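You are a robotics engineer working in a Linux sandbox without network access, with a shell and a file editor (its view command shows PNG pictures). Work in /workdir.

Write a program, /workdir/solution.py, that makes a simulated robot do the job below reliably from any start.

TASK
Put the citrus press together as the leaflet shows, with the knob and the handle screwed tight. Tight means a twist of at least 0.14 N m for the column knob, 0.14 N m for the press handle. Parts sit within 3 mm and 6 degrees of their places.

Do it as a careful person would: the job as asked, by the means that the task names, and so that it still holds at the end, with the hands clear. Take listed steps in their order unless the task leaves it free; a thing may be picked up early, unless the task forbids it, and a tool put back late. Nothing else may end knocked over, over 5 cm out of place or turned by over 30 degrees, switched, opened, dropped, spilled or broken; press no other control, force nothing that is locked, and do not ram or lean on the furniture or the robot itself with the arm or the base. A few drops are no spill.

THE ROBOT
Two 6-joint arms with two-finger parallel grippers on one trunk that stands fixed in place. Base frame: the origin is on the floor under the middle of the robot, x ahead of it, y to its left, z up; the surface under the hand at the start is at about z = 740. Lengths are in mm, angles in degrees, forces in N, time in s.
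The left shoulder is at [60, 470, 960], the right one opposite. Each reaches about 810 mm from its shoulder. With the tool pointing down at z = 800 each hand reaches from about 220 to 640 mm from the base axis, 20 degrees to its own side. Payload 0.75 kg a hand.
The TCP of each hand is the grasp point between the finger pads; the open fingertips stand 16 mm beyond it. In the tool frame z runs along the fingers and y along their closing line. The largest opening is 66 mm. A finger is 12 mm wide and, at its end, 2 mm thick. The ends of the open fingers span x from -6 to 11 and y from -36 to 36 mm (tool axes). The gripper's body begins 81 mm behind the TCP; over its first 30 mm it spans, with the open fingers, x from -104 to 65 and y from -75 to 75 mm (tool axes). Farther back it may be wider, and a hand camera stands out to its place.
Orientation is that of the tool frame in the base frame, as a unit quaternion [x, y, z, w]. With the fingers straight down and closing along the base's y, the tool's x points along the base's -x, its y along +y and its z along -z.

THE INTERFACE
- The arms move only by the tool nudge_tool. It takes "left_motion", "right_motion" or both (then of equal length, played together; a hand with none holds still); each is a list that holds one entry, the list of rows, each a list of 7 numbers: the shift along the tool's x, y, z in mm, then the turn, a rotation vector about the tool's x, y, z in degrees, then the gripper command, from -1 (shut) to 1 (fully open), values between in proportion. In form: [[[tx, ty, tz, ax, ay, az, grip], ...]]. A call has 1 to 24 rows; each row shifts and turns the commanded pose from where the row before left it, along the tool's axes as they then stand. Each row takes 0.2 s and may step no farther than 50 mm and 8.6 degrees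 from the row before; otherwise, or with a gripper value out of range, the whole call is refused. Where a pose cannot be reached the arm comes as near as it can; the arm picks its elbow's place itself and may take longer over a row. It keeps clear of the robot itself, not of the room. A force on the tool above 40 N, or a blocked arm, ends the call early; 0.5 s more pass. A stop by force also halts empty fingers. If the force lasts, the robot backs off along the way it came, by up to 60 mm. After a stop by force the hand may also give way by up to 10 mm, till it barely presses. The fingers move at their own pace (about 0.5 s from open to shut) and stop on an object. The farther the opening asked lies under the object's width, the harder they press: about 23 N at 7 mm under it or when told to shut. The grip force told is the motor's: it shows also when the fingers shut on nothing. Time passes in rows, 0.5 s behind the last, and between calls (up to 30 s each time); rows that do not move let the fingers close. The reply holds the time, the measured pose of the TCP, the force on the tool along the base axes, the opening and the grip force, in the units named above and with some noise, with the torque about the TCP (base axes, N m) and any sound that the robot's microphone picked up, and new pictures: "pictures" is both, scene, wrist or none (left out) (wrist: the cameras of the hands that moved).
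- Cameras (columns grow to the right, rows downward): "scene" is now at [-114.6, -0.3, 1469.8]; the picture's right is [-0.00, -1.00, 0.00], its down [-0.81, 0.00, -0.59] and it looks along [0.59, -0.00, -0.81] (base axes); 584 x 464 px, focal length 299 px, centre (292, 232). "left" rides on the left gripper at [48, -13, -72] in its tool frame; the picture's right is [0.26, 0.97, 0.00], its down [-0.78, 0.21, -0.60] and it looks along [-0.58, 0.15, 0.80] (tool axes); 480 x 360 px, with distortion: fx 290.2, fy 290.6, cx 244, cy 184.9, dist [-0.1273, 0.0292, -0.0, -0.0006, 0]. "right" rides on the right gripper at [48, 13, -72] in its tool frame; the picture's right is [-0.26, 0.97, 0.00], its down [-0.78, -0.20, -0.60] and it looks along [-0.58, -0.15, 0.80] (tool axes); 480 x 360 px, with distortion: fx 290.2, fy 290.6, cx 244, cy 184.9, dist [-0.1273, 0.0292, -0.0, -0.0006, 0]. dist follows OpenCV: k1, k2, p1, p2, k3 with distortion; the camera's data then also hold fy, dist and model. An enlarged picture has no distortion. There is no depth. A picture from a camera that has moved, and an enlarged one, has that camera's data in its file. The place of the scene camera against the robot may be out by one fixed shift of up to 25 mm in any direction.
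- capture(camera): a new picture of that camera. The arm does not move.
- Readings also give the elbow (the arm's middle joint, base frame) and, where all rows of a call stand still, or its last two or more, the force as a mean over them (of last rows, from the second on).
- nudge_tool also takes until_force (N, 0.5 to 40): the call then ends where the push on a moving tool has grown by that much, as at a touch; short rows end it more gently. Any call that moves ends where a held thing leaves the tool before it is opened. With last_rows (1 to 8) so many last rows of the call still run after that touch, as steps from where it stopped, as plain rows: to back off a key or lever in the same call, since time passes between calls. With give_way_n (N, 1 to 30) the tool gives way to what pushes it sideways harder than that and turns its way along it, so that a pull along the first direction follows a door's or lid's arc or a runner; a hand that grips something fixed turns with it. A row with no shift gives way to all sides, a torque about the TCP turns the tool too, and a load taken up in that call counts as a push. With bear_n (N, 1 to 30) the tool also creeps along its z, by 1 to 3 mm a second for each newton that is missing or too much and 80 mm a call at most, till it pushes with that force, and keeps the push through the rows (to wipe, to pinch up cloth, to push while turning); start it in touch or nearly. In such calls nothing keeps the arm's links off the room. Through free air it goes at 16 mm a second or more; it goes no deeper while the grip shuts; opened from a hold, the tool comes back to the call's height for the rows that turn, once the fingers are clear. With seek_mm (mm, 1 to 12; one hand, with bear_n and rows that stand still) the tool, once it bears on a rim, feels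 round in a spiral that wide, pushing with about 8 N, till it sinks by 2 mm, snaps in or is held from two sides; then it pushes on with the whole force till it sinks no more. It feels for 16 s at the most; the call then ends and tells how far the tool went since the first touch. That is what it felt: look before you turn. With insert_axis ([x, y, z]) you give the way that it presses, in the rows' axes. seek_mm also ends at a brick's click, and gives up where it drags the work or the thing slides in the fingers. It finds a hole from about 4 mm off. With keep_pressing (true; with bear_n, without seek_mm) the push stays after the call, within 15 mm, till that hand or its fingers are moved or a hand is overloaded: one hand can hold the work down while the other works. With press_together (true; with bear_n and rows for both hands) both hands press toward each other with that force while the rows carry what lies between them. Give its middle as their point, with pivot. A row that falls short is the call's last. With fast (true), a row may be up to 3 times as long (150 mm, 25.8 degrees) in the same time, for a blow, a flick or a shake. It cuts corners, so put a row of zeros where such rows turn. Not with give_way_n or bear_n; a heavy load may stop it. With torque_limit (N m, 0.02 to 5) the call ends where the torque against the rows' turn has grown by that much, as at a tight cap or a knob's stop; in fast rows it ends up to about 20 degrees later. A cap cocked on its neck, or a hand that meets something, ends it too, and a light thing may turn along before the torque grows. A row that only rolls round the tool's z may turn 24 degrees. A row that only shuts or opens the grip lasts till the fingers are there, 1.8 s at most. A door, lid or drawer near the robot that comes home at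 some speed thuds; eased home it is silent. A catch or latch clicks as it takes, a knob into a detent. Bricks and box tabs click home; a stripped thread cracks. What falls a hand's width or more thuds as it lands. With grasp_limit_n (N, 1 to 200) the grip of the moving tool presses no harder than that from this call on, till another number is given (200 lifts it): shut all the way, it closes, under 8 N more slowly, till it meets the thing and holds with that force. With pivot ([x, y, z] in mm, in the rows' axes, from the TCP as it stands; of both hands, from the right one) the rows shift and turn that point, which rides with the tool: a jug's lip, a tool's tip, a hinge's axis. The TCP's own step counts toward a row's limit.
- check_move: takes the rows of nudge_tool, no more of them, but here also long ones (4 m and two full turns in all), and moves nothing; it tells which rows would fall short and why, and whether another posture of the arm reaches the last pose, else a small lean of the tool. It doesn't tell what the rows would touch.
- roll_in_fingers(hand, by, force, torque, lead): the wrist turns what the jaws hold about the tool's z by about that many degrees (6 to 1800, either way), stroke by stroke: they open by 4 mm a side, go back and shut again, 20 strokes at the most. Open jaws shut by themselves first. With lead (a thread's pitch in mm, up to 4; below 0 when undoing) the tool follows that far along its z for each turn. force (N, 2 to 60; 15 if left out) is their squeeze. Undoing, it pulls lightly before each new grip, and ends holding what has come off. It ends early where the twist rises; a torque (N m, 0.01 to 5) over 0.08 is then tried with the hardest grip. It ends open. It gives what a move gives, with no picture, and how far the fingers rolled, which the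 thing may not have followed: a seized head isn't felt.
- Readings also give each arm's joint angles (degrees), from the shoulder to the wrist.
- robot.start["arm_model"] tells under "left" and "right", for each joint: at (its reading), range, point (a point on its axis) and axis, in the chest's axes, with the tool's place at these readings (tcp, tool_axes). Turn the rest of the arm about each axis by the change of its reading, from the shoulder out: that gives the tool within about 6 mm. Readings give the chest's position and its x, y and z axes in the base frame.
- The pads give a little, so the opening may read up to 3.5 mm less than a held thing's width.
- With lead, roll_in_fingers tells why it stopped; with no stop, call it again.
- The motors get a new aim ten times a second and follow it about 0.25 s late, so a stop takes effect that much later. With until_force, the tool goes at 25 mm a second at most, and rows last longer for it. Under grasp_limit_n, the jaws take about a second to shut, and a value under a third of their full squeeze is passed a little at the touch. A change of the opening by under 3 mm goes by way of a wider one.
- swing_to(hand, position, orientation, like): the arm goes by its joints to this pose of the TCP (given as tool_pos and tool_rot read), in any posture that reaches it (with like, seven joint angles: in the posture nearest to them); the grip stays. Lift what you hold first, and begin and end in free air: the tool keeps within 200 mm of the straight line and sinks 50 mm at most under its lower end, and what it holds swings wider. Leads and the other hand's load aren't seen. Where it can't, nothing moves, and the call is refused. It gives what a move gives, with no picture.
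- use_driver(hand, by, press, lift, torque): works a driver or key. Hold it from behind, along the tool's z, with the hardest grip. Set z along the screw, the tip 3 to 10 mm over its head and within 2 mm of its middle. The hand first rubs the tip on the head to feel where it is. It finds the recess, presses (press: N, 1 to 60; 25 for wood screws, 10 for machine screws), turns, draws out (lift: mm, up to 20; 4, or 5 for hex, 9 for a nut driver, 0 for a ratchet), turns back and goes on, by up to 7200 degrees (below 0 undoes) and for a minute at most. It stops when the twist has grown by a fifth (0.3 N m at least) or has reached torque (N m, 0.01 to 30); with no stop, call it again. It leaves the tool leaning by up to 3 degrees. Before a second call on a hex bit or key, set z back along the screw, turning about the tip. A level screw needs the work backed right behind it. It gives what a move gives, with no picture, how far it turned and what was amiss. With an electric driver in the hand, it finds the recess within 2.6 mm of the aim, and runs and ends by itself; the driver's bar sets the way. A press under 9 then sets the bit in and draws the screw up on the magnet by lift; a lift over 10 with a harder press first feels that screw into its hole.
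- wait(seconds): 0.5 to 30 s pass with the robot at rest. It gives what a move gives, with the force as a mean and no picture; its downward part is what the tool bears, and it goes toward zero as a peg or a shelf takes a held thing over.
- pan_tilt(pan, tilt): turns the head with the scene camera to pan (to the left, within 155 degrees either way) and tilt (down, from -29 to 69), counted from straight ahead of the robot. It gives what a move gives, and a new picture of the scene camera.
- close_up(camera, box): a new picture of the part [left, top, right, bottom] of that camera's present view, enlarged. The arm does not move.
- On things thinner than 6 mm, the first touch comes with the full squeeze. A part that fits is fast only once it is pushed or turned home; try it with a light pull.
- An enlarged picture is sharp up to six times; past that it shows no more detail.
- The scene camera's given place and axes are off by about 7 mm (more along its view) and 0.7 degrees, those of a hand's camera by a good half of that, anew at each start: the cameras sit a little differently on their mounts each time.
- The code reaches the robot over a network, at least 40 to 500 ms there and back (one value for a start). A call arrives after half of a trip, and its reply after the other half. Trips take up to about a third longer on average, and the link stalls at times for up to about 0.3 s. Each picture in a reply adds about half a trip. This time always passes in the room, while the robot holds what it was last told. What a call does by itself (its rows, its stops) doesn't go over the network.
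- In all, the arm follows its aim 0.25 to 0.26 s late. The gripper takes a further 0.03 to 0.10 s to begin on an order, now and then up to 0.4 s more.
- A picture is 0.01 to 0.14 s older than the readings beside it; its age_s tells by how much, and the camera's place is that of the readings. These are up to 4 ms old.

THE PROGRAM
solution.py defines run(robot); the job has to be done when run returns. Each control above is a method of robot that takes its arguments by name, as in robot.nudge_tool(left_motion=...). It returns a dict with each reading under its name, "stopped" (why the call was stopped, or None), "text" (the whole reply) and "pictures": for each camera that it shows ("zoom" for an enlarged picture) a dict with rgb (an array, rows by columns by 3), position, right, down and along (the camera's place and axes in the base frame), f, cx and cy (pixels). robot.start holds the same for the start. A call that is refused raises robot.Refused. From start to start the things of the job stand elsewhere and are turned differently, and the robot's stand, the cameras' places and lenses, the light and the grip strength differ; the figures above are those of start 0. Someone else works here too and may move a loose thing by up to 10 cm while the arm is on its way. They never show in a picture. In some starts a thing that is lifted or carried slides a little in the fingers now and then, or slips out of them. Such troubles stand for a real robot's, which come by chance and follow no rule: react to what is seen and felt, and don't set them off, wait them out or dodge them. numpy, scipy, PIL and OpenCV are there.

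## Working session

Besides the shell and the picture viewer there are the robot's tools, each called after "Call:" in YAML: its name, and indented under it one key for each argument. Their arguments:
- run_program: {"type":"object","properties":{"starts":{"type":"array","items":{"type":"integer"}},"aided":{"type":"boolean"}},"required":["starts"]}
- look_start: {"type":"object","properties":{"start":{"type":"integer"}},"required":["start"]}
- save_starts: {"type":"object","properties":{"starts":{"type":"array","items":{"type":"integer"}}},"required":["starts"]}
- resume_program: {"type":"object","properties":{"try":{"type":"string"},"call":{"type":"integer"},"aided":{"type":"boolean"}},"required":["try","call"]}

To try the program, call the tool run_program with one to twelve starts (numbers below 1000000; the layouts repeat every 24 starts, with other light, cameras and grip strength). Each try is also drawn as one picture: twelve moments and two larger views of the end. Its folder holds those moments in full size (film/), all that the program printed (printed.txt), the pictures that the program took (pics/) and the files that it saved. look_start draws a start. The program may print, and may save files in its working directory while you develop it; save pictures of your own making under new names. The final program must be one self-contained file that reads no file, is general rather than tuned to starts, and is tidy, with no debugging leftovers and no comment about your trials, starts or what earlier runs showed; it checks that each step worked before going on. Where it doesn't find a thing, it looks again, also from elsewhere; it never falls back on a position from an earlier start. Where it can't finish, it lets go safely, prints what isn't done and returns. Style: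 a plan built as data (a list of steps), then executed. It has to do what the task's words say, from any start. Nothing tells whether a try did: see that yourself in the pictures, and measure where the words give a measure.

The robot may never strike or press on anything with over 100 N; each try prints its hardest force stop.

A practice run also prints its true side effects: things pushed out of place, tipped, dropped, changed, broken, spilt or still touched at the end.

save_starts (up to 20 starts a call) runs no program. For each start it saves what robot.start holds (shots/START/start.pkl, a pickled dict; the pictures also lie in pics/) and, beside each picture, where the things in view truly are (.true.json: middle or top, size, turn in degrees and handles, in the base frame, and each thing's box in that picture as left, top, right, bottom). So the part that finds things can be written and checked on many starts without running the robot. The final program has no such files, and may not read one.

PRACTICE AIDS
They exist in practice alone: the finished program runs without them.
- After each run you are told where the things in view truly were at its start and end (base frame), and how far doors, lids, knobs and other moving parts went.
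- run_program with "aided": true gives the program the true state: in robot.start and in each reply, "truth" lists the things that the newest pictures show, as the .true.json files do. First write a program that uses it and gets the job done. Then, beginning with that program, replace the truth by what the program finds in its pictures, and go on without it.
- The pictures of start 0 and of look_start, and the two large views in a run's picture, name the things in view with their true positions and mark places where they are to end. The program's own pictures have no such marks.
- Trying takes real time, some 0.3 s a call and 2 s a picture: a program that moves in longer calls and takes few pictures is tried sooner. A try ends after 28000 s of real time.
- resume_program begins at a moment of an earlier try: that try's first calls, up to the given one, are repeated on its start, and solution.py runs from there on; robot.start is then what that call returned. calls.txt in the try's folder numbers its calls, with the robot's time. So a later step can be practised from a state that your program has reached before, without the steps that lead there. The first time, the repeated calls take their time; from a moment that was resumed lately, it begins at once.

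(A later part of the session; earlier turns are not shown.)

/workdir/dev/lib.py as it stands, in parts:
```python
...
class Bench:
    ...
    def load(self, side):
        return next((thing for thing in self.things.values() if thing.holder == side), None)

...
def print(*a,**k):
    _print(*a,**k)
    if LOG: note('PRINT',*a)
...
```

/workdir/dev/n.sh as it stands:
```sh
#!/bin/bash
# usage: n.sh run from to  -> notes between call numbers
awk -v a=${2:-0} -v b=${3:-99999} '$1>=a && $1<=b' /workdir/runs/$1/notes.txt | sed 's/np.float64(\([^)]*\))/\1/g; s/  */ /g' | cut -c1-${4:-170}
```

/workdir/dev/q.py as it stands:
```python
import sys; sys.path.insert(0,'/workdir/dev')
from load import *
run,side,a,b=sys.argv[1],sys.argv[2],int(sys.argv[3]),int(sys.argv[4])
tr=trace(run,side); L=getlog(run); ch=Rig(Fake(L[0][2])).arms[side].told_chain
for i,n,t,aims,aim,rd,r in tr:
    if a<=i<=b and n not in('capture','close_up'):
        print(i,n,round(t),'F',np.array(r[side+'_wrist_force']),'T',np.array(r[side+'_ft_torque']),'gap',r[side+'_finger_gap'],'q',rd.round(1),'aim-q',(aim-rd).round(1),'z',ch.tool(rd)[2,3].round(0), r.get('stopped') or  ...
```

```bash
cd /workdir && dev/n.sh 031_start14 701 790 150; echo; dev/n.sh 031_start18 584 725 150
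```

```text
701 1198s PLAN knob R60w32 2.7 [ 33.4 35.4 141.6 4.6 -57.3 -0.4]
709 1209s refit knob [56] like 55/36
709 1209s approach moved [-0.8 -0.4 0.5]
713 1217s at grip [ 0. 0.4 0.2 0.1 -0. 0. ]
714 1218s gap 32.4 32.5
715 1221s slide [2.4 1.5 1.5]
716 1223s slide [2.4 0.8 0.3]
720 1225s refit knob [45] like 24/20
720 1225s refit knob [47, 34, 50, 34, 31, 35, 26, 47, 45] like 33/26
720 1225s in hand [-1.3 0.8 -0.1 0.6 -3.3 -0.8]
720 1225s PRINT With the knob: the hand has no room to put the knob down.
720 1225s trace bring < mount < fit_part < do
725 1229s refit knob [46] like 26/27
725 1229s refit knob [45, 34, 49, 36, 34, 35, 45, 46, 45] like 27/36
725 1229s in hand [-0.3 -0.1 0.4 -0.4 0. -0.2]
733 1240s base 0.61 [-0. 0. 0. 0. 0. 0.]
733 1240s survey leaf62 base70 peg 80 dryi90 hand65T90 missing [] cpu 267 real 2274
733 1240s PRINT With the knob: the hand has no room to put the knob down.
733 1240s trace bring < mount < fit_part < do
738 1244s refit knob [47] like 25/22
738 1244s refit knob [47, 22, 47, 48, 22, 24, 47, 33, 47] like 17/20
738 1244s in hand [1.1 0.5 0.1 0.4 3.5 1.2]
738 1244s bring [ 33.9 34.5 100. 1.2 57.6 3. ] [33.9 27.8 99. 1.1 65.3 3.2]
743 1253s refit knob [54] like 28/32
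743 1253s in hand [ 0.4 -0. -1.1 1.1 -3.5 -0.1]
756 1274s base 0.62 [ 0. 0. 0. 0. 0. -0.]
756 1274s survey leaf62 base70 peg 80 dryi90 hand65T90 knob40T73 missing [] cpu 272 real 2327
762 1283s again knob 0.68
762 1283s refit knob [57, 56] like 47/68
772 1304s askew knob 0.60 [ 370.6 -256.9 756.8] like 62/53
782 1327s again knob 0.68
782 1327s refit knob [56, 56] like 47/66
784 1336s PLAN knob R72w32 0.8 [ 34.1 27.2 115. 0.6 34. 6.2]
790 1345s refit knob [54] like 54/43
790 1345s approach moved [-0.5 0.1 0.6]

584 1092s PLAN knob R162w24 4.2 [40.1 46.3 76.2 5. 73.1 18.4]
591 1120s refit knob [56] like 46/47
591 1120s approach moved [-0.1 0.6 0.6]
596 1130s at grip [-0.1 -0.1 -1.6 0.1 0. 0.2]
597 1131s gap 22.8 23.6
598 1134s slide [ 0. -0.7 0.1]
599 1136s slide [-0. -0.7 -0.1]
603 1138s refit knob [45] like 32/32
603 1138s refit knob [45, 30, 35, 45, 31, 26, 30, 45, 42] like 32/32
603 1138s in hand [ 0.7 0.3 -1. -0.4 3.8 0.2]
603 1138s PRINT With the knob: the hand has no room to put the knob down.
603 1138s trace bring < set_down < fit_part < do
608 1143s refit knob [45] like 32/31
608 1143s refit knob [45, 32, 33, 43, 32, 22, 27, 44, 45] like 31/34
608 1143s in hand [-0.1 -0.1 0.5 0.1 -0.3 -0.2]
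615 1156s base 0.56 [-0.1 -0. 0.1 -0.1 -0.1 0. ]
615 1156s survey leaf67 base73 peg 71 dryi60 hand84 knob45T15 missing [] cpu 208 real 2059
615 1156s PRINT With the knob: the hand has no room to put the knob down.
615 1156s trace bring < mount < fit_part < do
620 1161s refit knob [31] like 16/13
620 1161s refit knob [29, 17, 30, 32, 17, 29, 25, 28, 24] like 17/14
620 1161s refit knob [31, 23, 21, 18, 21, 17, 14, 14, 11, 13, 18, 20, 16, 11, 11] like 17/12
620 1161s in hand [ 1.6 0.2 -1.3 -1. -1.6 -0.6]
620 1161s bring [ 51.5 38.4 92.5 -8.4 34.1 -151.6] [ 51.5 32.2 91.4 -7.1 41.4 -153.2]
627 1181s refit knob [44] like 25/20
627 1181s refit knob [44, 39, 44, 41, 23, 27, 25, 42, 43] like 24/20
627 1181s in hand [-2.3 -0.7 0.8 1.1 1. 0.8]
642 1210s base 0.55 [-0.1 0. 0.1 -0.1 -0.1 -0.1]
642 1210s survey leaf67 base73 peg 71 dryi60 hand84 knob45T180 missing [] cpu 216 real 2137
649 1223s again knob 0.56
649 1223s refit knob [52, 49] like 49/52
660 1250s askew knob 0.57 [400.6 -73.5 755.3] like 59/52
670 1276s again knob 0.39
670 1276s refit knob [49, 47] like 47/46
672 1285s PLAN knob L126w24 L90w32 7.7 [ 62. 50.3 85.2 -117.2 14. -52.6]
680 1315s refit knob [53] like 53/44
680 1315s approach moved [-0.7 0. 1. ]
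685 1326s at grip [ 0.6 0.2 -0.4 -0.1 0.1 -0.3]
686 1327s gap 21.3 23.6
687 1330s slide [ 0.7 -1.7 1.9]
688 1332s slide [-0.5 0.9 -0.1]
692 1334s refit knob [55] like 51/50
692 1334s in hand [ 0.1 -0.4 0.2 -0.9 0.5 -0.5]
692 1334s bring [ 4. 37.4 123.1 78.6 55.4 -155.4] [ 4. 27.1 125.1 73.2 57.4 -145.7]
699 1353s refit knob [44] like 38/33
699 1353s refit knob [44, 26, 37, 44, 21, 37, 30, 35, 38] like 37/35
699 1353s in hand [-0.7 0.1 0.9 1.4 0.6 0.6]
713 1380s base 0.56 [ 0.1 0.1 0.1 -0.1 -0.1 0. ]
713 1380s survey leaf67 base73 peg 71 dryi60 hand84 knob45T72 missing [] cpu 250 real 2331
719 1389s again knob 0.47
719 1389s refit knob [61, 61] like 58/59
721 1396s PLAN knob L78w32 0.3 [ 28.2 27.2 116.3 14. 32.7 106.9]
```

```bash
cd /workdir && dev/n.sh 031_start17 292 622 150
```

```text
292 555s PLAN bracket L42w42 L54w42 5.3 [ 32.5 60.3 58.3 -39.7 28.1 -123.3]
299 574s refit bracket [62] like 69/22
299 574s approach moved [-0. 0.1 0. ]
304 584s at grip [ 1.6 1. -1. -0.2 0.2 0.3]
305 585s gap 41.1 42
306 588s slide [-1.4 -0.2 -6.8]
307 590s slide [-1.3 0.3 -6. ]
311 592s refit bracket [62] like 70/16
311 592s in hand [ 1.2 -0.3 0.6 -0. 0.5 -0.4]
311 592s bring [10.8 48. 83.9 26. 82.8 28.8] [10.8 41.2 84.6 25.8 88.3 31.5]
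318 608s refit bracket [78] like 54/78
318 608s in hand [-3. 0.1 2.8 -0.3 0.6 0.4]
331 628s base 0.68 [ 0.2 0. 0.1 0.1 -0. 0. ]
331 628s survey leaf62 base70 peg 81 dryi90 hand90 brac85 head71 funn80T37 stra81 spri67 knob68 missing [] cpu 115 real 1145
337 639s refit bracket [85] like 85/81
339 645s PLAN bracket L54w42 2.0 [ 42.8 52.1 83. -36.3 88.3 149. ]
346 656s refit bracket [66] like 36/48
346 656s approach moved [-0.3 0.6 0.1]
348 660s at grip [ 0.2 -1.1 -0.2 -0. 0.2 -0. ]
349 662s gap 40.9 42
350 664s slide [-0.6 0.8 -2.1]
351 666s slide [-0.2 0.2 -2.5]
355 668s refit bracket [52] like 11/43
355 668s in hand [ 0.1 -1.6 0.4 0.9 0.6 0.5]
355 668s bring [ 41.1 54.2 54.5 -21.4 17.9 24.7] [41.1 49.5 29.9 -8.9 46.4 10.5]
356 674s !! nudge_tool stopped in row 14 (left hand): the held thing left the tool; the commanded pose is now the measured one None
356 674s PRINT With the bracket: the left arm stopped: stopped in row 14 (left hand): the held thing left the tool; the commanded pose is now the meas
356 674s trace send < play < travel < travel < bring < mount < fit_part < do
363 682s PRINT Also, the bracket is not in the hand.
370 690s base 0.62 [-0. 0.1 0. 0. -0. -0.1]
370 690s survey leaf62 base70 peg 81 dryi90 hand90 head71 funn80T37 stra81 spri67 knob68 missing [] cpu 124 real 1235
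377 704s refit bracket [15, 14, 19, 17, 17] like 9/23
377 704s PRINT With the bracket: the bracket is not at its place.
377 704s trace see_at_place < fit_part < do
386 716s base 0.64 [ 0. -0.1 0.1 0.1 -0. 0.1]
386 716s survey leaf62 base70 peg 81 dryi90 hand90 head71 funn80T37 stra81 spri67 knob68 brac56T175 missing [] cpu 132 real 1275
392 732s again bracket 0.26
392 732s refit bracket [39] like 40/36
402 752s askew bracket 0.81 [459.4 150.7 760.7] like 76/61
412 799s refit bracket [77] like 52/67
414 806s PLAN bracket L42w42 L54w42 5.0 [ 22. 35.1 121.2 -61.6 -33.1 26.7]
422 833s refit bracket [76] like 38/48
422 833s approach moved [ 0.4 -0.6 0.5]
426 841s at grip [-0.5 0.7 0.4 -0.2 -0.2 -0.2]
427 843s gap 40.4 42
428 845s slide [ 1. 0.3 -2.4]
429 847s slide [ 0.7 -0.7 -0.9]
433 849s refit bracket [76] like 35/51
433 849s in hand [-0.9 1.2 -0.3 -0.1 0.2 0.7]
433 849s bring [ 7.2 50.6 79.7 47.3 65.6 -123.6] [ 7.2 43.8 80.6 45.6 69.7 -119. ]
441 864s refit bracket [77] like 43/53
441 864s in hand [-0.6 -0.1 0.7 -0.7 4.4 -1.1]
455 886s base 0.67 [-0. -0. 0.1 0.1 -0. 0. ]
455 886s survey leaf62 base70 peg 81 dryi90 hand90 head71 funn80T37 stra81 spri67 knob68 brac81 missing [] cpu 304 real 1865
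461 896s refit bracket [85] like 75/78
463 902s PLAN bracket L54w42 2.0 [ 41. 44.4 101.5 -81.8 50.6 137.1]
470 914s refit bracket [69] like 49/55
470 914s approach moved [ 0.5 0.8 -0.2]
473 920s at grip [-0.6 -0.8 -0.5 0.1 -0.2 0.1]
474 922s gap 40.7 42
475 924s slide [-0.9 0.5 -2.1]
476 926s slide [-1.3 0.8 -3. ]
480 928s refit bracket [64] like 43/72
480 928s in hand [-0.2 -0.5 -0.4 0.2 -0.1 0.1]
480 928s bring [ 40.8 54.5 53.8 -17.2 18.4 20.2] [40.9 50.4 28. -7.3 47.7 8.8]
486 938s refit bracket [60] like 36/64
486 938s in hand [ 0.5 0. 0.4 -0.3 -3.2 -0.3]
494 951s sight bracket [ -0.3 -0.2 170.3 1.5 2.7 1.8] moved [ 0.3 -0.5 -0.3 1.2] [ 1.3 -0.5 -0.2 0.1] like 57/71/33 39/50/11
499 955s sight bracket [ -1.6 1.7 156.2 -0.3 -0.3 0.1] moved [-2.2 0.1 1.2 0.3] [-1. 0.7 0. 0.1] like 39/60/19 58/11/18
500 958s aim [ 0.7 -0. 1.1]
501 960s entry [0.8 0.5 8.4]
505 962s sight bracket [ 2.1 -2.3 149.3 0.5 0.8 -0. ] moved [ 2.1 -0. -1.1 0.1] [ 1. -0.6 0.1 0.1] like 62/70/34 48/42/11
505 962s PRINT With the bracket: the left arm cannot reach.
505 962s trace line < guide < mount < fit_part < do
507 965s slide [-0.3 -0.5 -4. ]
511 967s refit bracket [61] like 28/45
511 967s in hand [ 0.1 -0.2 0.1 0.2 -0.1 0. ]
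522 988s base 0.67 [ 0.6 0.2 0. 0. -0. -0.1]
522 988s survey leaf62 base70 peg 81 dryi90 hand90 head71 funn80T37 stra81 spri67 knob68 missing [] cpu 311 real 2012
522 988s PRINT With the bracket: the hand has no room to put the bracket down.
522 988s trace bring < mount < fit_part < do
526 992s refit bracket [25] like 24/19
526 992s refit bracket [24, 19, 33, 18, 11, 20, 44, 19, 61] like 43/61
526 992s in hand [ 0.4 -0.6 0.4 -0.7 -4.3 -0.3]
527 995s bring [ 17.8 49.6 82.8 48. 70.7 -130.8] [ 17.8 42.7 83.7 46.7 74.7 -126.2]
533 1005s refit bracket [65] like 33/58
533 1005s in hand [ 0.4 -0.3 -0.4 0.2 -0.4 0. ]
547 1028s base 0.67 [ 0.1 0. 0. 0. -0. -0. ]
547 1028s survey leaf62 base70 peg 81 dryi90 hand90 head71 funn80T37 stra81 spri67 knob68 brac81 missing [] cpu 315 real 2068
553 1038s refit bracket [85] like 84/74
555 1044s PLAN bracket L60w42 4.0 [ 16.2 62.2 64.7 49.8 91.5 -135.4]
562 1058s refit bracket [77] like 57/71
562 1058s approach moved [-0.3 -0.3 -0.1]
566 1066s at grip [ 0.3 -0.2 0.6 0. -0.2 -0.2]
567 1068s gap 41.6 42
568 1070s slide [-0.4 0. -1.6]
569 1072s slide [ 0.2 -0. -1.7]
573 1074s refit bracket [68] like 35/47
573 1074s in hand [-0.7 -0.4 0. 0.1 -0. 0.1]
573 1074s bring [ 36.1 54. 58.8 57.6 13.6 -63.5] [ 36.1 44.9 42.1 20.4 34.9 -23.6]
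579 1088s refit bracket [67] like 16/38
579 1088s in hand [ 0.4 0.8 -0.2 -0. 0.1 -0. ]
589 1102s sight bracket [ 1. -1. 167.7 -0.6 -0.2 0.1] moved [-0.1 0.4 -0.1 0.1] [ 1.3 -0.5 -0.3 0.1] like 50/68/23 41/35/10
594 1106s sight bracket [ 1.2 0.4 154.4 -0.1 -0.2 -0.1] moved [ 0.1 0.1 -0. 0.1] [ 0.2 -0.2 0.1 0.1] like 48/61/18 34/43/8
595 1109s aim [0.3 0.3 1. ]
596 1111s entry [ 0.4 -0.1 6.3]
600 1112s sight bracket [ -0.2 0.4 148. 0.1 0.1 0. ] moved [-0.4 -0.1 -0.1 0.5] [ 0.2 0.1 -0.1 0.1] like 49/69/16 40/32/10
605 1116s sight bracket [ -0.9 -0.1 157.7 0.1 0.2 0. ] moved [-0. 0.1 -0.1 0.1] [-0.1 0. -0.1 0.1] like 51/70/22 32/42/14
606 1119s aim [ 0. -0.5 1.3]
607 1121s entry [-0.3 -0.1 3.5]
611 1122s sight bracket [ 0.7 -0.6 143.8 -0.9 -0.9 0.1] moved [-1. 0.1 -0.7 1.7] [ 0. 0. -0.1 0. ] like 55/67/16 41/33/9
612 1126s slide [ 0. 0.2 -1.3]
613 1128s slide [ 0. -0.3 -2. ]
614 1131s slide [ 0.1 -0.2 -1.5]
615 1133s slide [ 0.4 -0. 3.1]
621 1138s sight bracket [ 0.1 0.1 -0.8 -0.2 1.3 0. ] moved [-0.2 0.8 -2.4 0.9] [1. 0.9 0.1 0.2] like 65/41 54/35
621 1138s STATE bracket_on
```

```bash
cd /workdir && grep "s base" runs/031_start17/notes.txt | cut -c1-90 | tail -9; dev/n.sh 031_start17 1118 1900 150 | grep -v "stroke" | cut -c1-140 | head -90
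```

```text
689 1249s base 0.6 [ 0.2 -0.1  0.   0.  -0.   0.1]
755 1352s base 0.6 [ 0.  0.  0. -0. -0. -0.]
799 1434s base 0.6 [-0.  0.  0.  0. -0. -0.]
815 1468s base 0.6 [ 0. -0.  0. -0. -0.  0.]
907 1668s base 0.59 [ 1.1 -0.4  0.1  0.   0.   0.2]
923 1700s base 0.6 [-0.2 -0.1  0.   0.  -0.  -0. ]
964 1769s base 0.59 [-0. -0.  0.  0. -0. -0.]
1061 1908s base 0.58 [ 1.1  0.   0.  -0.   0.  -0.3]
1627 3241s base 0.39 [-4.3  8.   0.1 -0.1 -0.1 -2.3]
1118 1995s sight knob [ 0.1 -0.9 7.9 -0. -1.4 -0. ] moved [-0.4 0.5 0.4 0.6] [-0.4 0.1 0.2 0.1] like 47/40 57/40
1118 1995s STATE knob_on
1124 2013s PLAN knob R66w32 30.0 [ 37. 46.4 47.4 30.3 22.9 -34.2]
1130 2023s refit knob [58] like 28/43
1130 2023s approach moved [ 0.1 -1.2 -0.3]
1140 2038s sight knob [-0.2 0.1 7.4 0. -1.5 -0. ] moved [-0.1 0.3 -0.2 1.7] [-0.3 -0.1 -0. 0.2] like 47/18/36 58/16/29
1207 2203s sight knob [-0.1 -0.3 6.2 -0.3 -1.1 -0. ] moved [ 0.1 0.2 -1.3 0.6] [ 0.2 -0.3 -0.2 0.1] like 25/14/32 43/20/44
1267 2356s sight knob [-0.1 -0.3 4.8 -0.5 -1.6 -0. ] moved [ 0.2 -0. -1.2 0.8] [-0. 0.2 0.2 0.2] like 26/15/35 48/14/42
1321 2502s sight knob [-0.2 -0.3 3.6 -0.5 -1.7 -0. ] moved [ 0.1 -0.4 -1.2 0.7] [ 0. -0.2 0. 0.2] like 29/12/33 52/10/46
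1378 2649s sight knob [-0. -0.3 2.5 -0.4 -1.1 -0. ] moved [-0.2 -0.2 -1. 1.3] [ 0.1 -0.2 0.1 0. ] like 26/10/41 50/13/40
1439 2809s sight knob [-0.2 -0.4 1.4 -0.4 -0.9 -0. ] moved [ 0.3 -0.8 -1.1 0.6] [ 0.2 -0.4 0. 0.5] like 27/9/34 53/13/41
1506 2981s sight knob [-0.1 -0.4 0.4 -0.3 -0.8 -0. ] moved [ 0.2 -0.9 -1.2 1.2] [ 0.3 -0.6 -0.1 0.4] like 30/10/37 51/14/47
1572 3150s sight knob [-0.1 -0.7 0.1 -0.2 -1.4 0. ] moved [ 0.6 -1.4 -0.4 0.7] [ 0.5 -0.9 -0.1 0.7] like 41/11/38 57/19/47
1572 3150s STATE knob_down
1587 3179s twists [23. 20. 40. 22.]
1591 3180s sight knob [ 0.3 -1.7 0.4 -0.2 -0.7 0. ] moved [ 0.3 -3.6 -0.2 0.9] [ 1. -2.2 -0.5 2.5] like 20/8/23 32/26/24
1608 3214s twists [28. 20. 28. 34.]
1612 3215s sight knob [-0. -1.3 0.3 -0.2 -1. 0. ] moved [ 0.3 -5.9 -0. 1.7] [ 0.5 -2.7 0.1 2.7] like 6/7/14 21/20/19
1615 3220s STATE knob_tight
1627 3241s base 0.39 [-4.3 8. 0.1 -0.1 -0.1 -2.3]
1627 3241s found base 0.42 [-0.5 -9. ]
1627 3241s survey leaf62 base70 peg 81 dryi90 hand90 missing [] cpu 531 real 4964
1634 3260s refit handle [91] like 78/75
1637 3268s PLAN handle R66w26 0.1 [ 11. 40.5 114.2 14.1 -41.3 -6.7]
1645 3281s refit handle [82] like 72/80
1645 3281s approach moved [-0. 0.2 -0.3]
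1653 3297s at grip [ 8.5 -5.6 -5.6 1.2 0.9 -0.9]
1654 3298s gap 24.3 26
1655 3300s slide [-10.5 -7.2 -4.5]
1656 3303s slide [-10.7 -5.8 -4.3]
1660 3305s refit handle [52] like 44/30
1660 3305s in hand [-0.3 -5.6 0.4 -0. 0.9 1.2]
1660 3305s bring [ 54.4 34.9 63. -61.5 39.7 69.6] [ 54.4 34.3 59.3 -57.2 41.9 64. ]
1668 3322s refit handle [52] like 35/40
1668 3322s in hand [ 1.2 0.9 0.2 5.3 -3.1 0.8]
1668 3322s bring [ 52.4 33.1 63.8 -50.8 35.1 59. ] [ 52.4 32.6 59.9 -46.4 38. 53.4]
1673 3326s refit handle [55] like 33/29
1673 3326s in hand [ 0.1 0.4 0.4 2. -0.5 1.3]
1680 3335s sight handle [ 4.3 2.6 27.5 1.4 -2.5 0. ] moved [-0.1 0. -1.2 3.6] [ 1. -0. -0.2 0.4] like 29/18/40 39/19/42
1685 3340s sight handle [ 2.3 2.4 11. 1.2 0.6 0. ] moved [0.1 0.1 0. 1.9] [-0.2 -0.1 -0. 0.2] like 33/18/36 34/30/44
1686 3342s aim [-3.2 0.9 -5.1]
1687 3344s entry [-5.2 0.7 7.4]
1691 3345s sight handle [ 3.2 0.3 10.8 -0.6 1.8 0. ] moved [-0.1 -0.3 -0.1 1.9] [-0. 0.1 -0.1 0.2] like 34/23/55 36/31/49
1696 3350s sight handle [ 2.6 0.9 12.6 -0.1 1.3 -0. ] moved [-0.1 0.2 0.2 3.4] [-0.1 -0.1 0.1 0. ] like 33/22/41 39/34/50
1697 3352s aim [-3.1 -0. -4.9]
1698 3354s entry [-2.7 0.6 7.5]
1702 3356s sight handle [ 3.2 1.1 11. 0.8 -0.2 0. ] moved [-0.2 -0. -0.3 1.3] [ 0.3 0.1 -0.1 0.1] like 29/14/35 36/23/51
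1707 3360s sight handle [ 2.8 1.5 11.1 1. 0.3 -0. ] moved [-0. 0. 0.1 1.4] [-0. -0. 0.1 0. ] like 30/18/30 36/25/48
1708 3362s aim [-3.6 0.5 -3.7]
1709 3365s entry [-3.8 -0.4 7.8]
1713 3366s sight handle [ 4.7 1.6 11. 0.3 0.1 0. ] moved [ 0.1 -0.1 -0. 1.1] [-0.1 0. -0.1 0.1] like 30/19/37 37/29/48
1718 3370s sight handle [ 0.9 1. 10.6 0.7 0.1 0. ] moved [-0.2 -0.1 -0.2 3.4] [-0.1 -0.1 0. 0.1] like 35/18/44 42/26/51
1719 3373s aim [ -1.6 0.6 -10.3]
1720 3374s entry [-2. 0.1 2.1]
1724 3375s sight handle [ 0.2 -0.6 5.3 -0.1 0.1 0. ] moved [-0.1 0.2 0. 2.6] [-0.2 -0.6 0. 0.3] like 31/16/30 35/21/42
1730 3383s sight handle [-0.3 1.4 4.7 1.2 0.1 0. ] moved [-0.1 -0.2 -0.2 1.3] [-0.5 0.8 0.2 0.2] like 53/48 44/35
1730 3383s STATE handle_on
1735 3398s PLAN handle L102w26 90.0 [ 56.7 44.2 70.2 57.9 -61.3 -52.4]
1743 3413s refit handle [79] like 66/58
1743 3413s approach moved [-0.3 0.8 0.5]
1750 3422s sight handle [ 0.4 -0.4 5.1 -0.1 0.1 0. ] moved [-0. 0. 0.2 1.9] [ 0.3 -0.2 0.4 0.2] like 58/50/73 36/0/65
1773 3492s sight handle [ 0.3 -0.2 4.2 0.5 0.1 0. ] moved [ 0.1 0.6 -0.6 0.8] [-0.3 0.1 0.3 0.3] like 39/58/40 0/0/56
1795 3558s sight handle [ 0.5 -1.1 2.5 0.1 0. 0. ] moved [-0.1 -0.2 -1.6 0.5] [-0.1 -0.9 0.1 0.3] like 57/27/51 3/0/61
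1817 3623s sight handle [ 0.4 -1. 1.3 -0. 0. 0. ] moved [-0. -0.3 -0.9 0.7] [-0.1 -0.1 0.2 0.1] like 53/37/52 1/8/64
1837 3686s sight handle [0.2 0. 0. 0.1 0.1 0. ] moved [-0. -0.1 -1.2 1.2] [-0. 0.9 0.1 0.3] like 46/69/42 3/6/45
1858 3749s sight handle [ 0.5 -0.6 -0.4 0.3 0.2 0. ] moved [ 0.2 1. -0.4 0.7] [ 0.2 0. -0. 0.3] like 45/60/45 2/9/60
1858 3749s STATE handle_down
1872 3776s twists [16. 17. 18. 21.]
1876 3777s sight handle [ 0.5 -0.6 -0.4 -0.2 0.2 0. ] moved [-0.2 -0.7 -0.2 0.6] [ 0. -0.1 -0.2 0.2] like 47/45/49 3/16/60
1889 3802s twists [19. 39. 29. 32.]
1893 3803s sight handle [ 0.7 0.2 0.5 -0.4 0.6 0. ] moved [-3.8 -1.6 0.2 0.4] [-3.6 -1.9 -0.8 2.7] like 39/17/36 0/22/33
1896 3809s STATE handle_tight
1896 3809s PRINT The press is put together.
```

```bash
cd /workdir && for d in runs/031_*; do echo -n "${d:9} "; grep -h "twists\|STATE knob_tight" $d/notes.txt | cut -d' ' -f3- | sed 's/twists //; s/STATE knob_tight/|/' | tr -d '\n' | tr -s ' ' | tr -d '.'; echo; done
```

```text
start0 [20 22 32 64][43 7 41 28]|[13 13 17 20][18 12 29 23]
start1 [25 25 39 31][35 25 17 37]|[17 19 22 26][34 29 22 24]
start11 [23 28 51 57][40 21 47 46]|[17 18 23 23][48 41 25 19]
start14 [25 27 36 47][47 48 45 52]|[19 22 19 25][24 38 26 19]
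start17 [23 20 40 22][28 20 28 34]|[16 17 18 21][19 39 29 32]
start18 [47 64 60 53][48 60 53 57]|[13 16 6 18][28 20 30 28][17 26 29 40]
start23 [38 20 31 35][39 41 11 38]|[ 7 25 20 25][20 27 23 27]
start3 [22 23 48 43][27 29 41 23]|[34 37 15 11][20 21 29 25][24 9 23 20]
start5 [18 27 30 48][31 33 42 39]|[12 19 21 24][21 14 20 24]
start7 [28 48 28 32][27 38 46 37]|[ 5 14 -3 -1][-1 2 5 7][25 9 4 -2][-26 -2 -2 6][ 5 4 6 -1][-2 2 7 4][22 20 33 15][24 40 24 27]
start8 [29 29 44 54][35 45 33 53]|[21 23 23 25][33 45 36 33]
start9 [27 58 34 35][44 50 51 42]|[12 21 25 18][27 30 47 37]
```

```bash
cd /workdir && cat > dev/learnt.py <<'E'
import sys,glob,pickle,os,numpy as np
np.set_printoptions(precision=1,suppress=True,linewidth=220)
for d in sorted(glob.glob(f'runs/{sys.argv[1]}_*')):
    for st in sys.argv[2:]:
        f=f'{d}/state_{st}.pkl'
        if os.path.exists(f):
            a=pickle.load(open(f,'rb'))['arms']; print(d[9:].ljust(8),st.ljust(12),*[s[0]+' '+' '.join(f'{x:4.1f}' for x in a[s][2][0])+' /'+' '.join(f'{x:4.1f}' for x in a[s][2][1]) for s in a],sep=' | ')
E
python3 dev/learnt.py 031 knob_on knob_tight handle_tight; dev/n.sh 031_start17 1140 1215 | cut -c1-120 | head -20; python3 dev/q.py 031_start17 right 1645 1656
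```

```text
start0   | knob_on      | l  0.0  0.2 -0.0  0.1 -0.0  0.1 / 0.0  0.3  0.1  0.0 -0.0 -0.1 | r  0.0  0.1 -0.0  0.1 -0.1  0.1 /-0.0  0.1  0.1 -0.1 -0.0 -0.1
start0   | knob_tight   | l -0.1  0.4 -0.5 -0.3  0.1 -0.2 / 0.0  0.4 -0.8  0.1  0.1  0.0 | r  0.0  0.1 -0.0  0.1 -0.1  0.1 /-0.0  0.1  0.1 -0.1 -0.0 -0.1
start0   | handle_tight | l -0.1  0.4 -0.5 -0.3  0.1 -0.2 / 0.0  0.4 -0.8  0.1  0.1  0.0 | r -0.0  0.5 -0.5  0.1 -0.2  0.1 / 0.3  0.2 -0.4  0.3  0.3 -0.0
start1   | knob_on      | l -0.0  0.2  0.1 -0.1 -0.2  0.1 /-0.0  0.3  0.0 -0.2  0.2  0.1 | r  0.1  0.2 -0.1  0.2 -0.2 -0.0 / 0.1  0.0  0.1 -0.1  0.0  0.1
start1   | knob_tight   | l -0.0  0.2  0.1 -0.1 -0.2  0.1 /-0.0  0.3  0.0 -0.2  0.2  0.1 | r -0.1  0.9 -0.9 -0.1  0.4 -0.1 /-0.1  0.7 -1.3  0.2  0.1  0.4
start1   | handle_tight | l -0.0  0.2  0.1 -0.1 -0.2  0.1 /-0.0  0.3  0.0 -0.2  0.2  0.1 | r -0.0 -0.3 -0.1  0.6 -0.5 -0.5 /-0.0 -0.1  1.4  0.4 -0.3 -0.6
start11  | knob_on      | l  0.0  0.3 -0.0 -0.1 -0.2 -0.1 /-0.1  0.0  0.1  0.1  0.1  0.0 | r  0.0  0.2 -0.1  0.1 -0.1  0.0 / 0.0  0.0  0.1 -0.1  0.0 -0.1
start11  | knob_tight   | l  0.0 -0.5  0.5 -0.2 -0.3  0.2 /-0.0 -0.4  0.9  0.1 -0.1  0.1 | r  0.0  0.2 -0.1  0.1 -0.1  0.0 / 0.0  0.0  0.1 -0.1  0.0 -0.1
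start11  | handle_tight | l  0.0  0.3 -0.2 -0.2 -1.0  0.2 /-0.0 -0.0  0.6 -0.3  0.1 -0.0 | r  0.1  0.2  0.0  0.1 -0.1  0.0 /-0.1 -0.1  0.1 -0.3  0.0  0.0
start14  | knob_on      | l  0.0  0.0  0.1 -0.1 -0.0 -0.1 /-0.1  0.3  0.0 -0.0  0.0 -0.1 | r  0.1  0.1  0.0  0.1 -0.0  0.0 /-0.0  0.1  0.1 -0.1  0.0 -0.1
start14  | knob_tight   | l  0.1 -0.4  0.0 -0.4 -0.3  0.2 / 0.2 -0.0  0.7 -0.5  0.2  0.1 | r  0.1  0.1  0.0  0.1 -0.0  0.0 /-0.0  0.1  0.1 -0.1  0.0 -0.1
start14  | handle_tight | l -0.0 -0.3  0.1 -0.2  0.2 -0.2 / 0.2 -0.2  0.3  0.3  0.1  0.0 | r  0.1  0.1  0.0  0.3  0.0  0.0 /-0.0  0.1  0.1 -0.1 -0.1 -0.1
start17  | knob_on      | l  0.0  0.3 -0.3  0.2  0.0 -0.1 /-0.0  0.1  0.3  0.0  0.1 -0.3 | r  0.0  0.2  0.0  0.1 -0.0 -0.1 /-0.0  0.0  0.1 -0.1 -0.1 -0.1
start17  | knob_tight   | l  0.0  0.3 -0.3  0.2  0.0 -0.1 /-0.0  0.1  0.3  0.0  0.1 -0.3 | r  0.1  0.9 -2.1 -3.8  1.2  0.9 / 0.1  0.6 -2.4 -0.7  1.0  4.1
start17  | handle_tight | l -0.0 -0.2 -0.2 -0.3 -0.1 -0.0 /-0.0  0.0  0.8 -0.0  0.2  0.3 | r -0.0 -0.1 -1.9 -3.1 -0.2 -0.8 /-0.1  0.3 -0.5  0.8  0.6  3.6
start18  | knob_on      | l -0.1  0.1 -0.0  0.0 -0.0  0.1 / 0.0  0.2  0.1 -0.2 -0.1 -0.1 | r -0.0  0.1  0.0 -0.0 -0.2 -0.0 /-0.0  0.1 -0.0 -0.0  0.2  0.0
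start18  | knob_tight   | l -0.5  0.0  0.1  0.0  0.5 -0.6 / 0.0  0.1  0.1  0.0 -0.1 -0.1 | r -0.0  0.1  0.0 -0.0 -0.2 -0.0 /-0.0  0.1 -0.0 -0.0  0.2  0.0
start18  | handle_tight | l -0.8 -0.0  0.1 -0.1 -0.4 -0.7 / 0.0 -0.1  0.3  0.4 -0.1 -0.2 | r  0.0  0.3  0.1  0.2 -0.1 -0.1 /-0.0 -0.0  0.0  0.1  0.0 -0.2
start23  | knob_on      | l  0.1  0.1 -0.0 -0.0  0.3  0.1 /-0.1  0.2 -0.1 -0.1 -0.2  0.1 | r  0.0  0.2  0.1 -0.1 -0.1 -0.1 / 0.1  0.0 -0.1  0.2  0.1  0.2
start23  | knob_tight   | l  0.1  0.1 -0.0 -0.0  0.3  0.1 /-0.1  0.2 -0.1 -0.1 -0.2  0.1 | r -0.4 -0.2  0.0  0.6 -0.5 -0.6 /-0.4  0.1  0.9  0.6  0.2 -0.7
start23  | handle_tight | l  0.1  0.1 -0.0 -0.0  0.3  0.1 /-0.1  0.2 -0.1 -0.1 -0.2  0.1 | r -0.1 -0.6 -0.1  0.5 -0.4 -0.3 /-0.0 -0.1  1.0  0.4  0.3 -0.4
start3   | knob_on      | l  0.0  0.1 -0.2  0.0  0.0 -0.1 /-0.1  0.2  0.3  0.0  0.0  0.0 | r -0.0  0.1  0.0  0.3 -0.1 -0.0 /-0.0  0.1  0.2  0.1 -0.0 -0.3
start3   | knob_tight   | l -0.9 -0.5  0.0  0.0 -0.1 -1.1 /-0.1 -0.3  0.7  0.2 -0.2 -0.4 | r -0.0  0.1  0.0  0.3 -0.1 -0.0 /-0.0  0.1  0.2  0.1 -0.0 -0.3
start3   | handle_tight | l  0.6 -0.2  0.1 -0.7 -0.7  1.2 / 0.6 -0.1  1.4 -0.7 -0.1  1.1 | r -0.0  0.2  0.0  0.4 -0.0  0.0 /-0.0  0.1  0.1  0.1 -0.0 -0.4
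start5   | knob_on      | l -0.0  0.2  0.0 -0.0 -0.0 -0.2 / 0.0  0.0  0.1 -0.1 -0.1  0.1 | r  0.0  0.0  0.0  0.0  0.0  0.0 / 0.0  0.0  0.0  0.0  0.0  0.0
start5   | knob_tight   | l -0.1  0.6 -0.7 -0.1  0.2 -0.7 /-0.1  0.2 -0.6 -0.1  0.3 -0.4 | r  0.0  0.0  0.0  0.0  0.0  0.0 / 0.0  0.0  0.0  0.0  0.0  0.0
start5   | handle_tight | l -0.0  0.7 -0.8 -0.2  0.2 -0.4 /-0.0  0.2 -0.9 -0.1  0.2 -0.1 | r  0.0  0.0  0.0  0.0  0.0  0.0 / 0.0  0.0  0.0  0.0  0.0  0.0
start7   | knob_on      | l  0.0  0.2  0.1  0.1  0.0  0.0 / 0.0  0.1 -0.1  0.1 -0.1 -0.0 | r -0.1  0.1 -0.1  0.2 -0.1 -0.1 /-0.0  0.2  0.0  0.2  0.0 -0.3
start7   | knob_tight   | l -0.1  0.8 -1.2 -0.2  0.7 -0.6 / 0.0  0.5 -1.5 -0.1  0.3 -0.2 | r -0.1  0.1 -0.1  0.2 -0.1 -0.1 /-0.0  0.2  0.0  0.2  0.0 -0.3
start7   | handle_tight | l -0.3  0.5 -0.9 -0.1 -0.6 -0.5 / 0.0  0.4 -0.2 -0.0  0.0 -0.0 | r -0.1  0.2 -0.1  0.2 -0.0  0.1 /-0.0  0.1  0.2 -0.1 -0.0 -0.2
start8   | knob_on      | l  0.0  0.2  0.1 -0.2 -0.0 -0.1 /-0.1  0.1  0.0  0.1 -0.2  0.2 | r -0.0  0.1  0.1  0.1 -0.0 -0.3 /-0.0  0.1  0.1  0.2 -0.0 -0.0
start8   | knob_tight   | l -0.1  1.0 -1.4 -0.4  0.2 -0.5 /-0.1  1.1 -1.2 -0.3  0.1  0.1 | r -0.0  0.1  0.1  0.1 -0.0 -0.3 /-0.0  0.1  0.1  0.2 -0.0 -0.0
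start8   | handle_tight | l  0.3  0.1 -0.2 -0.3  0.1  0.2 / 0.3  0.1  0.0 -0.3  0.2  0.1 | r  0.0  0.2 -0.1  0.1 -0.1 -0.2 /-0.0  0.0  0.1  0.0  0.1  0.0
start9   | knob_on      | l -0.0  0.2  0.1 -0.1 -0.0 -0.2 /-0.0  0.1  0.1  0.2 -0.2 -0.0 | r -0.1  0.0 -0.1  0.0 -0.1  0.0 / 0.0  0.1  0.1 -0.0  0.1 -0.1
start9   | knob_tight   | l  0.0  0.1 -0.0 -0.3  0.5  0.2 / 0.0 -0.0 -0.0 -0.3  0.2  0.1 | r -0.1  0.0 -0.1  0.0 -0.1  0.0 / 0.0  0.1  0.1 -0.0  0.1 -0.1
start9   | handle_tight | l  0.4  0.6 -1.0 -0.3  0.6  0.3 / 0.2  0.4 -0.8 -0.3  0.3  0.1 | r -0.0  0.1 -0.0  0.3 -0.1  0.1 / 0.0  0.1 -0.0 -0.2  0.2 -0.1
1140 2038s sight knob [-0.2 0.1 7.4 0. -1.5 -0. ] moved [-0.1 0.3 -0.2 1.7] [-0.3 -0.1 -0. 0.2] like 47/18/36 58/16/29
1144 2050s stroke 4.5 33.2 [ 0.8 -0.4 1.1] [14.]
1148 2061s stroke 4.5 33.0 [ 1. -0.8 -0.4] [13.]
1152 2073s stroke 4.5 32.8 [ 1.4 -0.4 -1.6] [-14.]
1157 2086s stroke 4.5 32.7 [ 1.1 -0.6 -1.4] [18.]
1161 2097s stroke 4.5 33.0 [ 1. -0.3 0.6] [5.]
1165 2108s stroke 4.5 33.2 [ 1.2 -0.4 0.5] [10.]
1169 2120s stroke 4.5 32.9 [ 1.4 -0.3 0.8] [13.]
1173 2131s stroke 4.5 32.6 [ 1.5 -0.4 -0.4] [19.]
1177 2142s stroke 4.5 33.0 [ 1. -0.6 2.6] [19.]
1185 2160s stroke 4.5 32.9 [ 1.1 -0.5 2.2] [19.]
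1193 2177s stroke 4.5 33.3 [ 0.9 -0.7 1.1] [17.]
1201 2196s stroke 4.5 32.9 [ 0.7 -0.6 -0.5] [16.]
1207 2203s sight knob [-0.1 -0.3 6.2 -0.3 -1.1 -0. ] moved [ 0.1 0.2 -1.3 0.6] [ 0.2 -0.3 -0.2 0.1] like 25/14/32 43/20/
1211 2213s stroke 4.5 32.8 [ 0.3 -1. 3.3] [-2.]
1215 2225s stroke 4.5 33.0 [ 0.6 -1. -1.6] [15.]
1646 nudge_tool 3284 F [-2.9  0.1 -2.5] T [-0.03 -0.23  0.01] gap 45.8 q [ 11.6  36.4 121.6  16.8 -43.9 -10.5] aim-q [ 0.  -1.2 -0.3  0.3 -0.5 -0.2] z 804.0 
1647 nudge_tool 3285 F [-2.8 -0.3 -2.8] T [-0.01 -0.29  0.04] gap 45.8 q [ 11.7  36.6 121.7  17.1 -44.2 -10.5] aim-q [-0.  -1.4 -0.4 -0.  -0.2 -0.2] z 803.0 
1648 nudge_tool 3287 F [-0.6 -0.3 -3.2] T [0.   0.17 0.06] gap 45.8 q [ 11.6  36.7 121.6  16.6 -44.  -10.2] aim-q [ 0.1 -1.4 -0.4  0.4 -0.3 -0.5] z 802.0 
1649 nudge_tool 3289 F [ 3.   0.  -2.4] T [0.03 0.3  0.1 ] gap 45.8 q [ 11.8  36.7 121.5  17.1 -44.1 -10.7] aim-q [-0.1 -1.4 -0.3 -0.2 -0.1  0.1] z 803.0 
1650 nudge_tool 3291 F [ 0.8 -0.2 -1.4] T [0.04 0.29 0.1 ] gap 45.8 q [ 11.1  40.  116.3  16.2 -42.  -10.4] aim-q [ 0.  -1.4 -0.4  0.4 -0.2 -0.5] z 793.0 
1651 nudge_tool 3293 F [ 6.2  1.9 -4.7] T [0.05 0.29 0.05] gap 45.8 q [ 11.1  40.2 115.9  16.1 -41.8 -10.5] aim-q [-0.  -1.5 -0.1  0.4 -0.4 -0.3] z 792.0 
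1652 nudge_tool 3295 F [ 2.1  0.1 -2.9] T [0.02 0.26 0.09] gap 45.8 q [ 11.1  40.2 115.9  16.2 -41.6 -10.4] aim-q [-0.  -1.5 -0.1  0.3 -0.6 -0.4] z 791.0 
1653 nudge_tool 3297 F [ 4.9  0.9 -3.9] T [-0.03  0.32  0.09] gap 45.8 q [ 11.1  40.3 115.8  16.1 -41.8 -10.4] aim-q [-0.  -1.6 -0.   0.3 -0.3 -0.3] z 792.0 
1654 nudge_tool 3298 F [ 2.5  1.1 -0.1] T [ 0.02 -0.28  0.01] gap 24.3 q [ 11.1  40.2 115.8  16.2 -41.7 -10.6] aim-q [-0.  -1.5 -0.1  0.2 -0.4 -0.1] z 792.0 
1655 nudge_tool 3300 F [-5.5 -0.8  1.1] T [ 0.03  0.14 -0.04] gap 24.3 q [ 11.1  34.7 119.1  19.5 -38.7 -14.7] aim-q [-0.1 -0.9 -0.6 -0.5 -0.5  0.6] z 815.0 
1656 nudge_tool 3303 F [-3.2 -1.  -0.3] T [0.04 0.27 0.1 ] gap 24.3 q [ 10.7  29.4 121.4  19.6 -36.  -15.1] aim-q [-0.1 -0.9 -0.7  0.  -0.2 -0.2] z 843.0 
```

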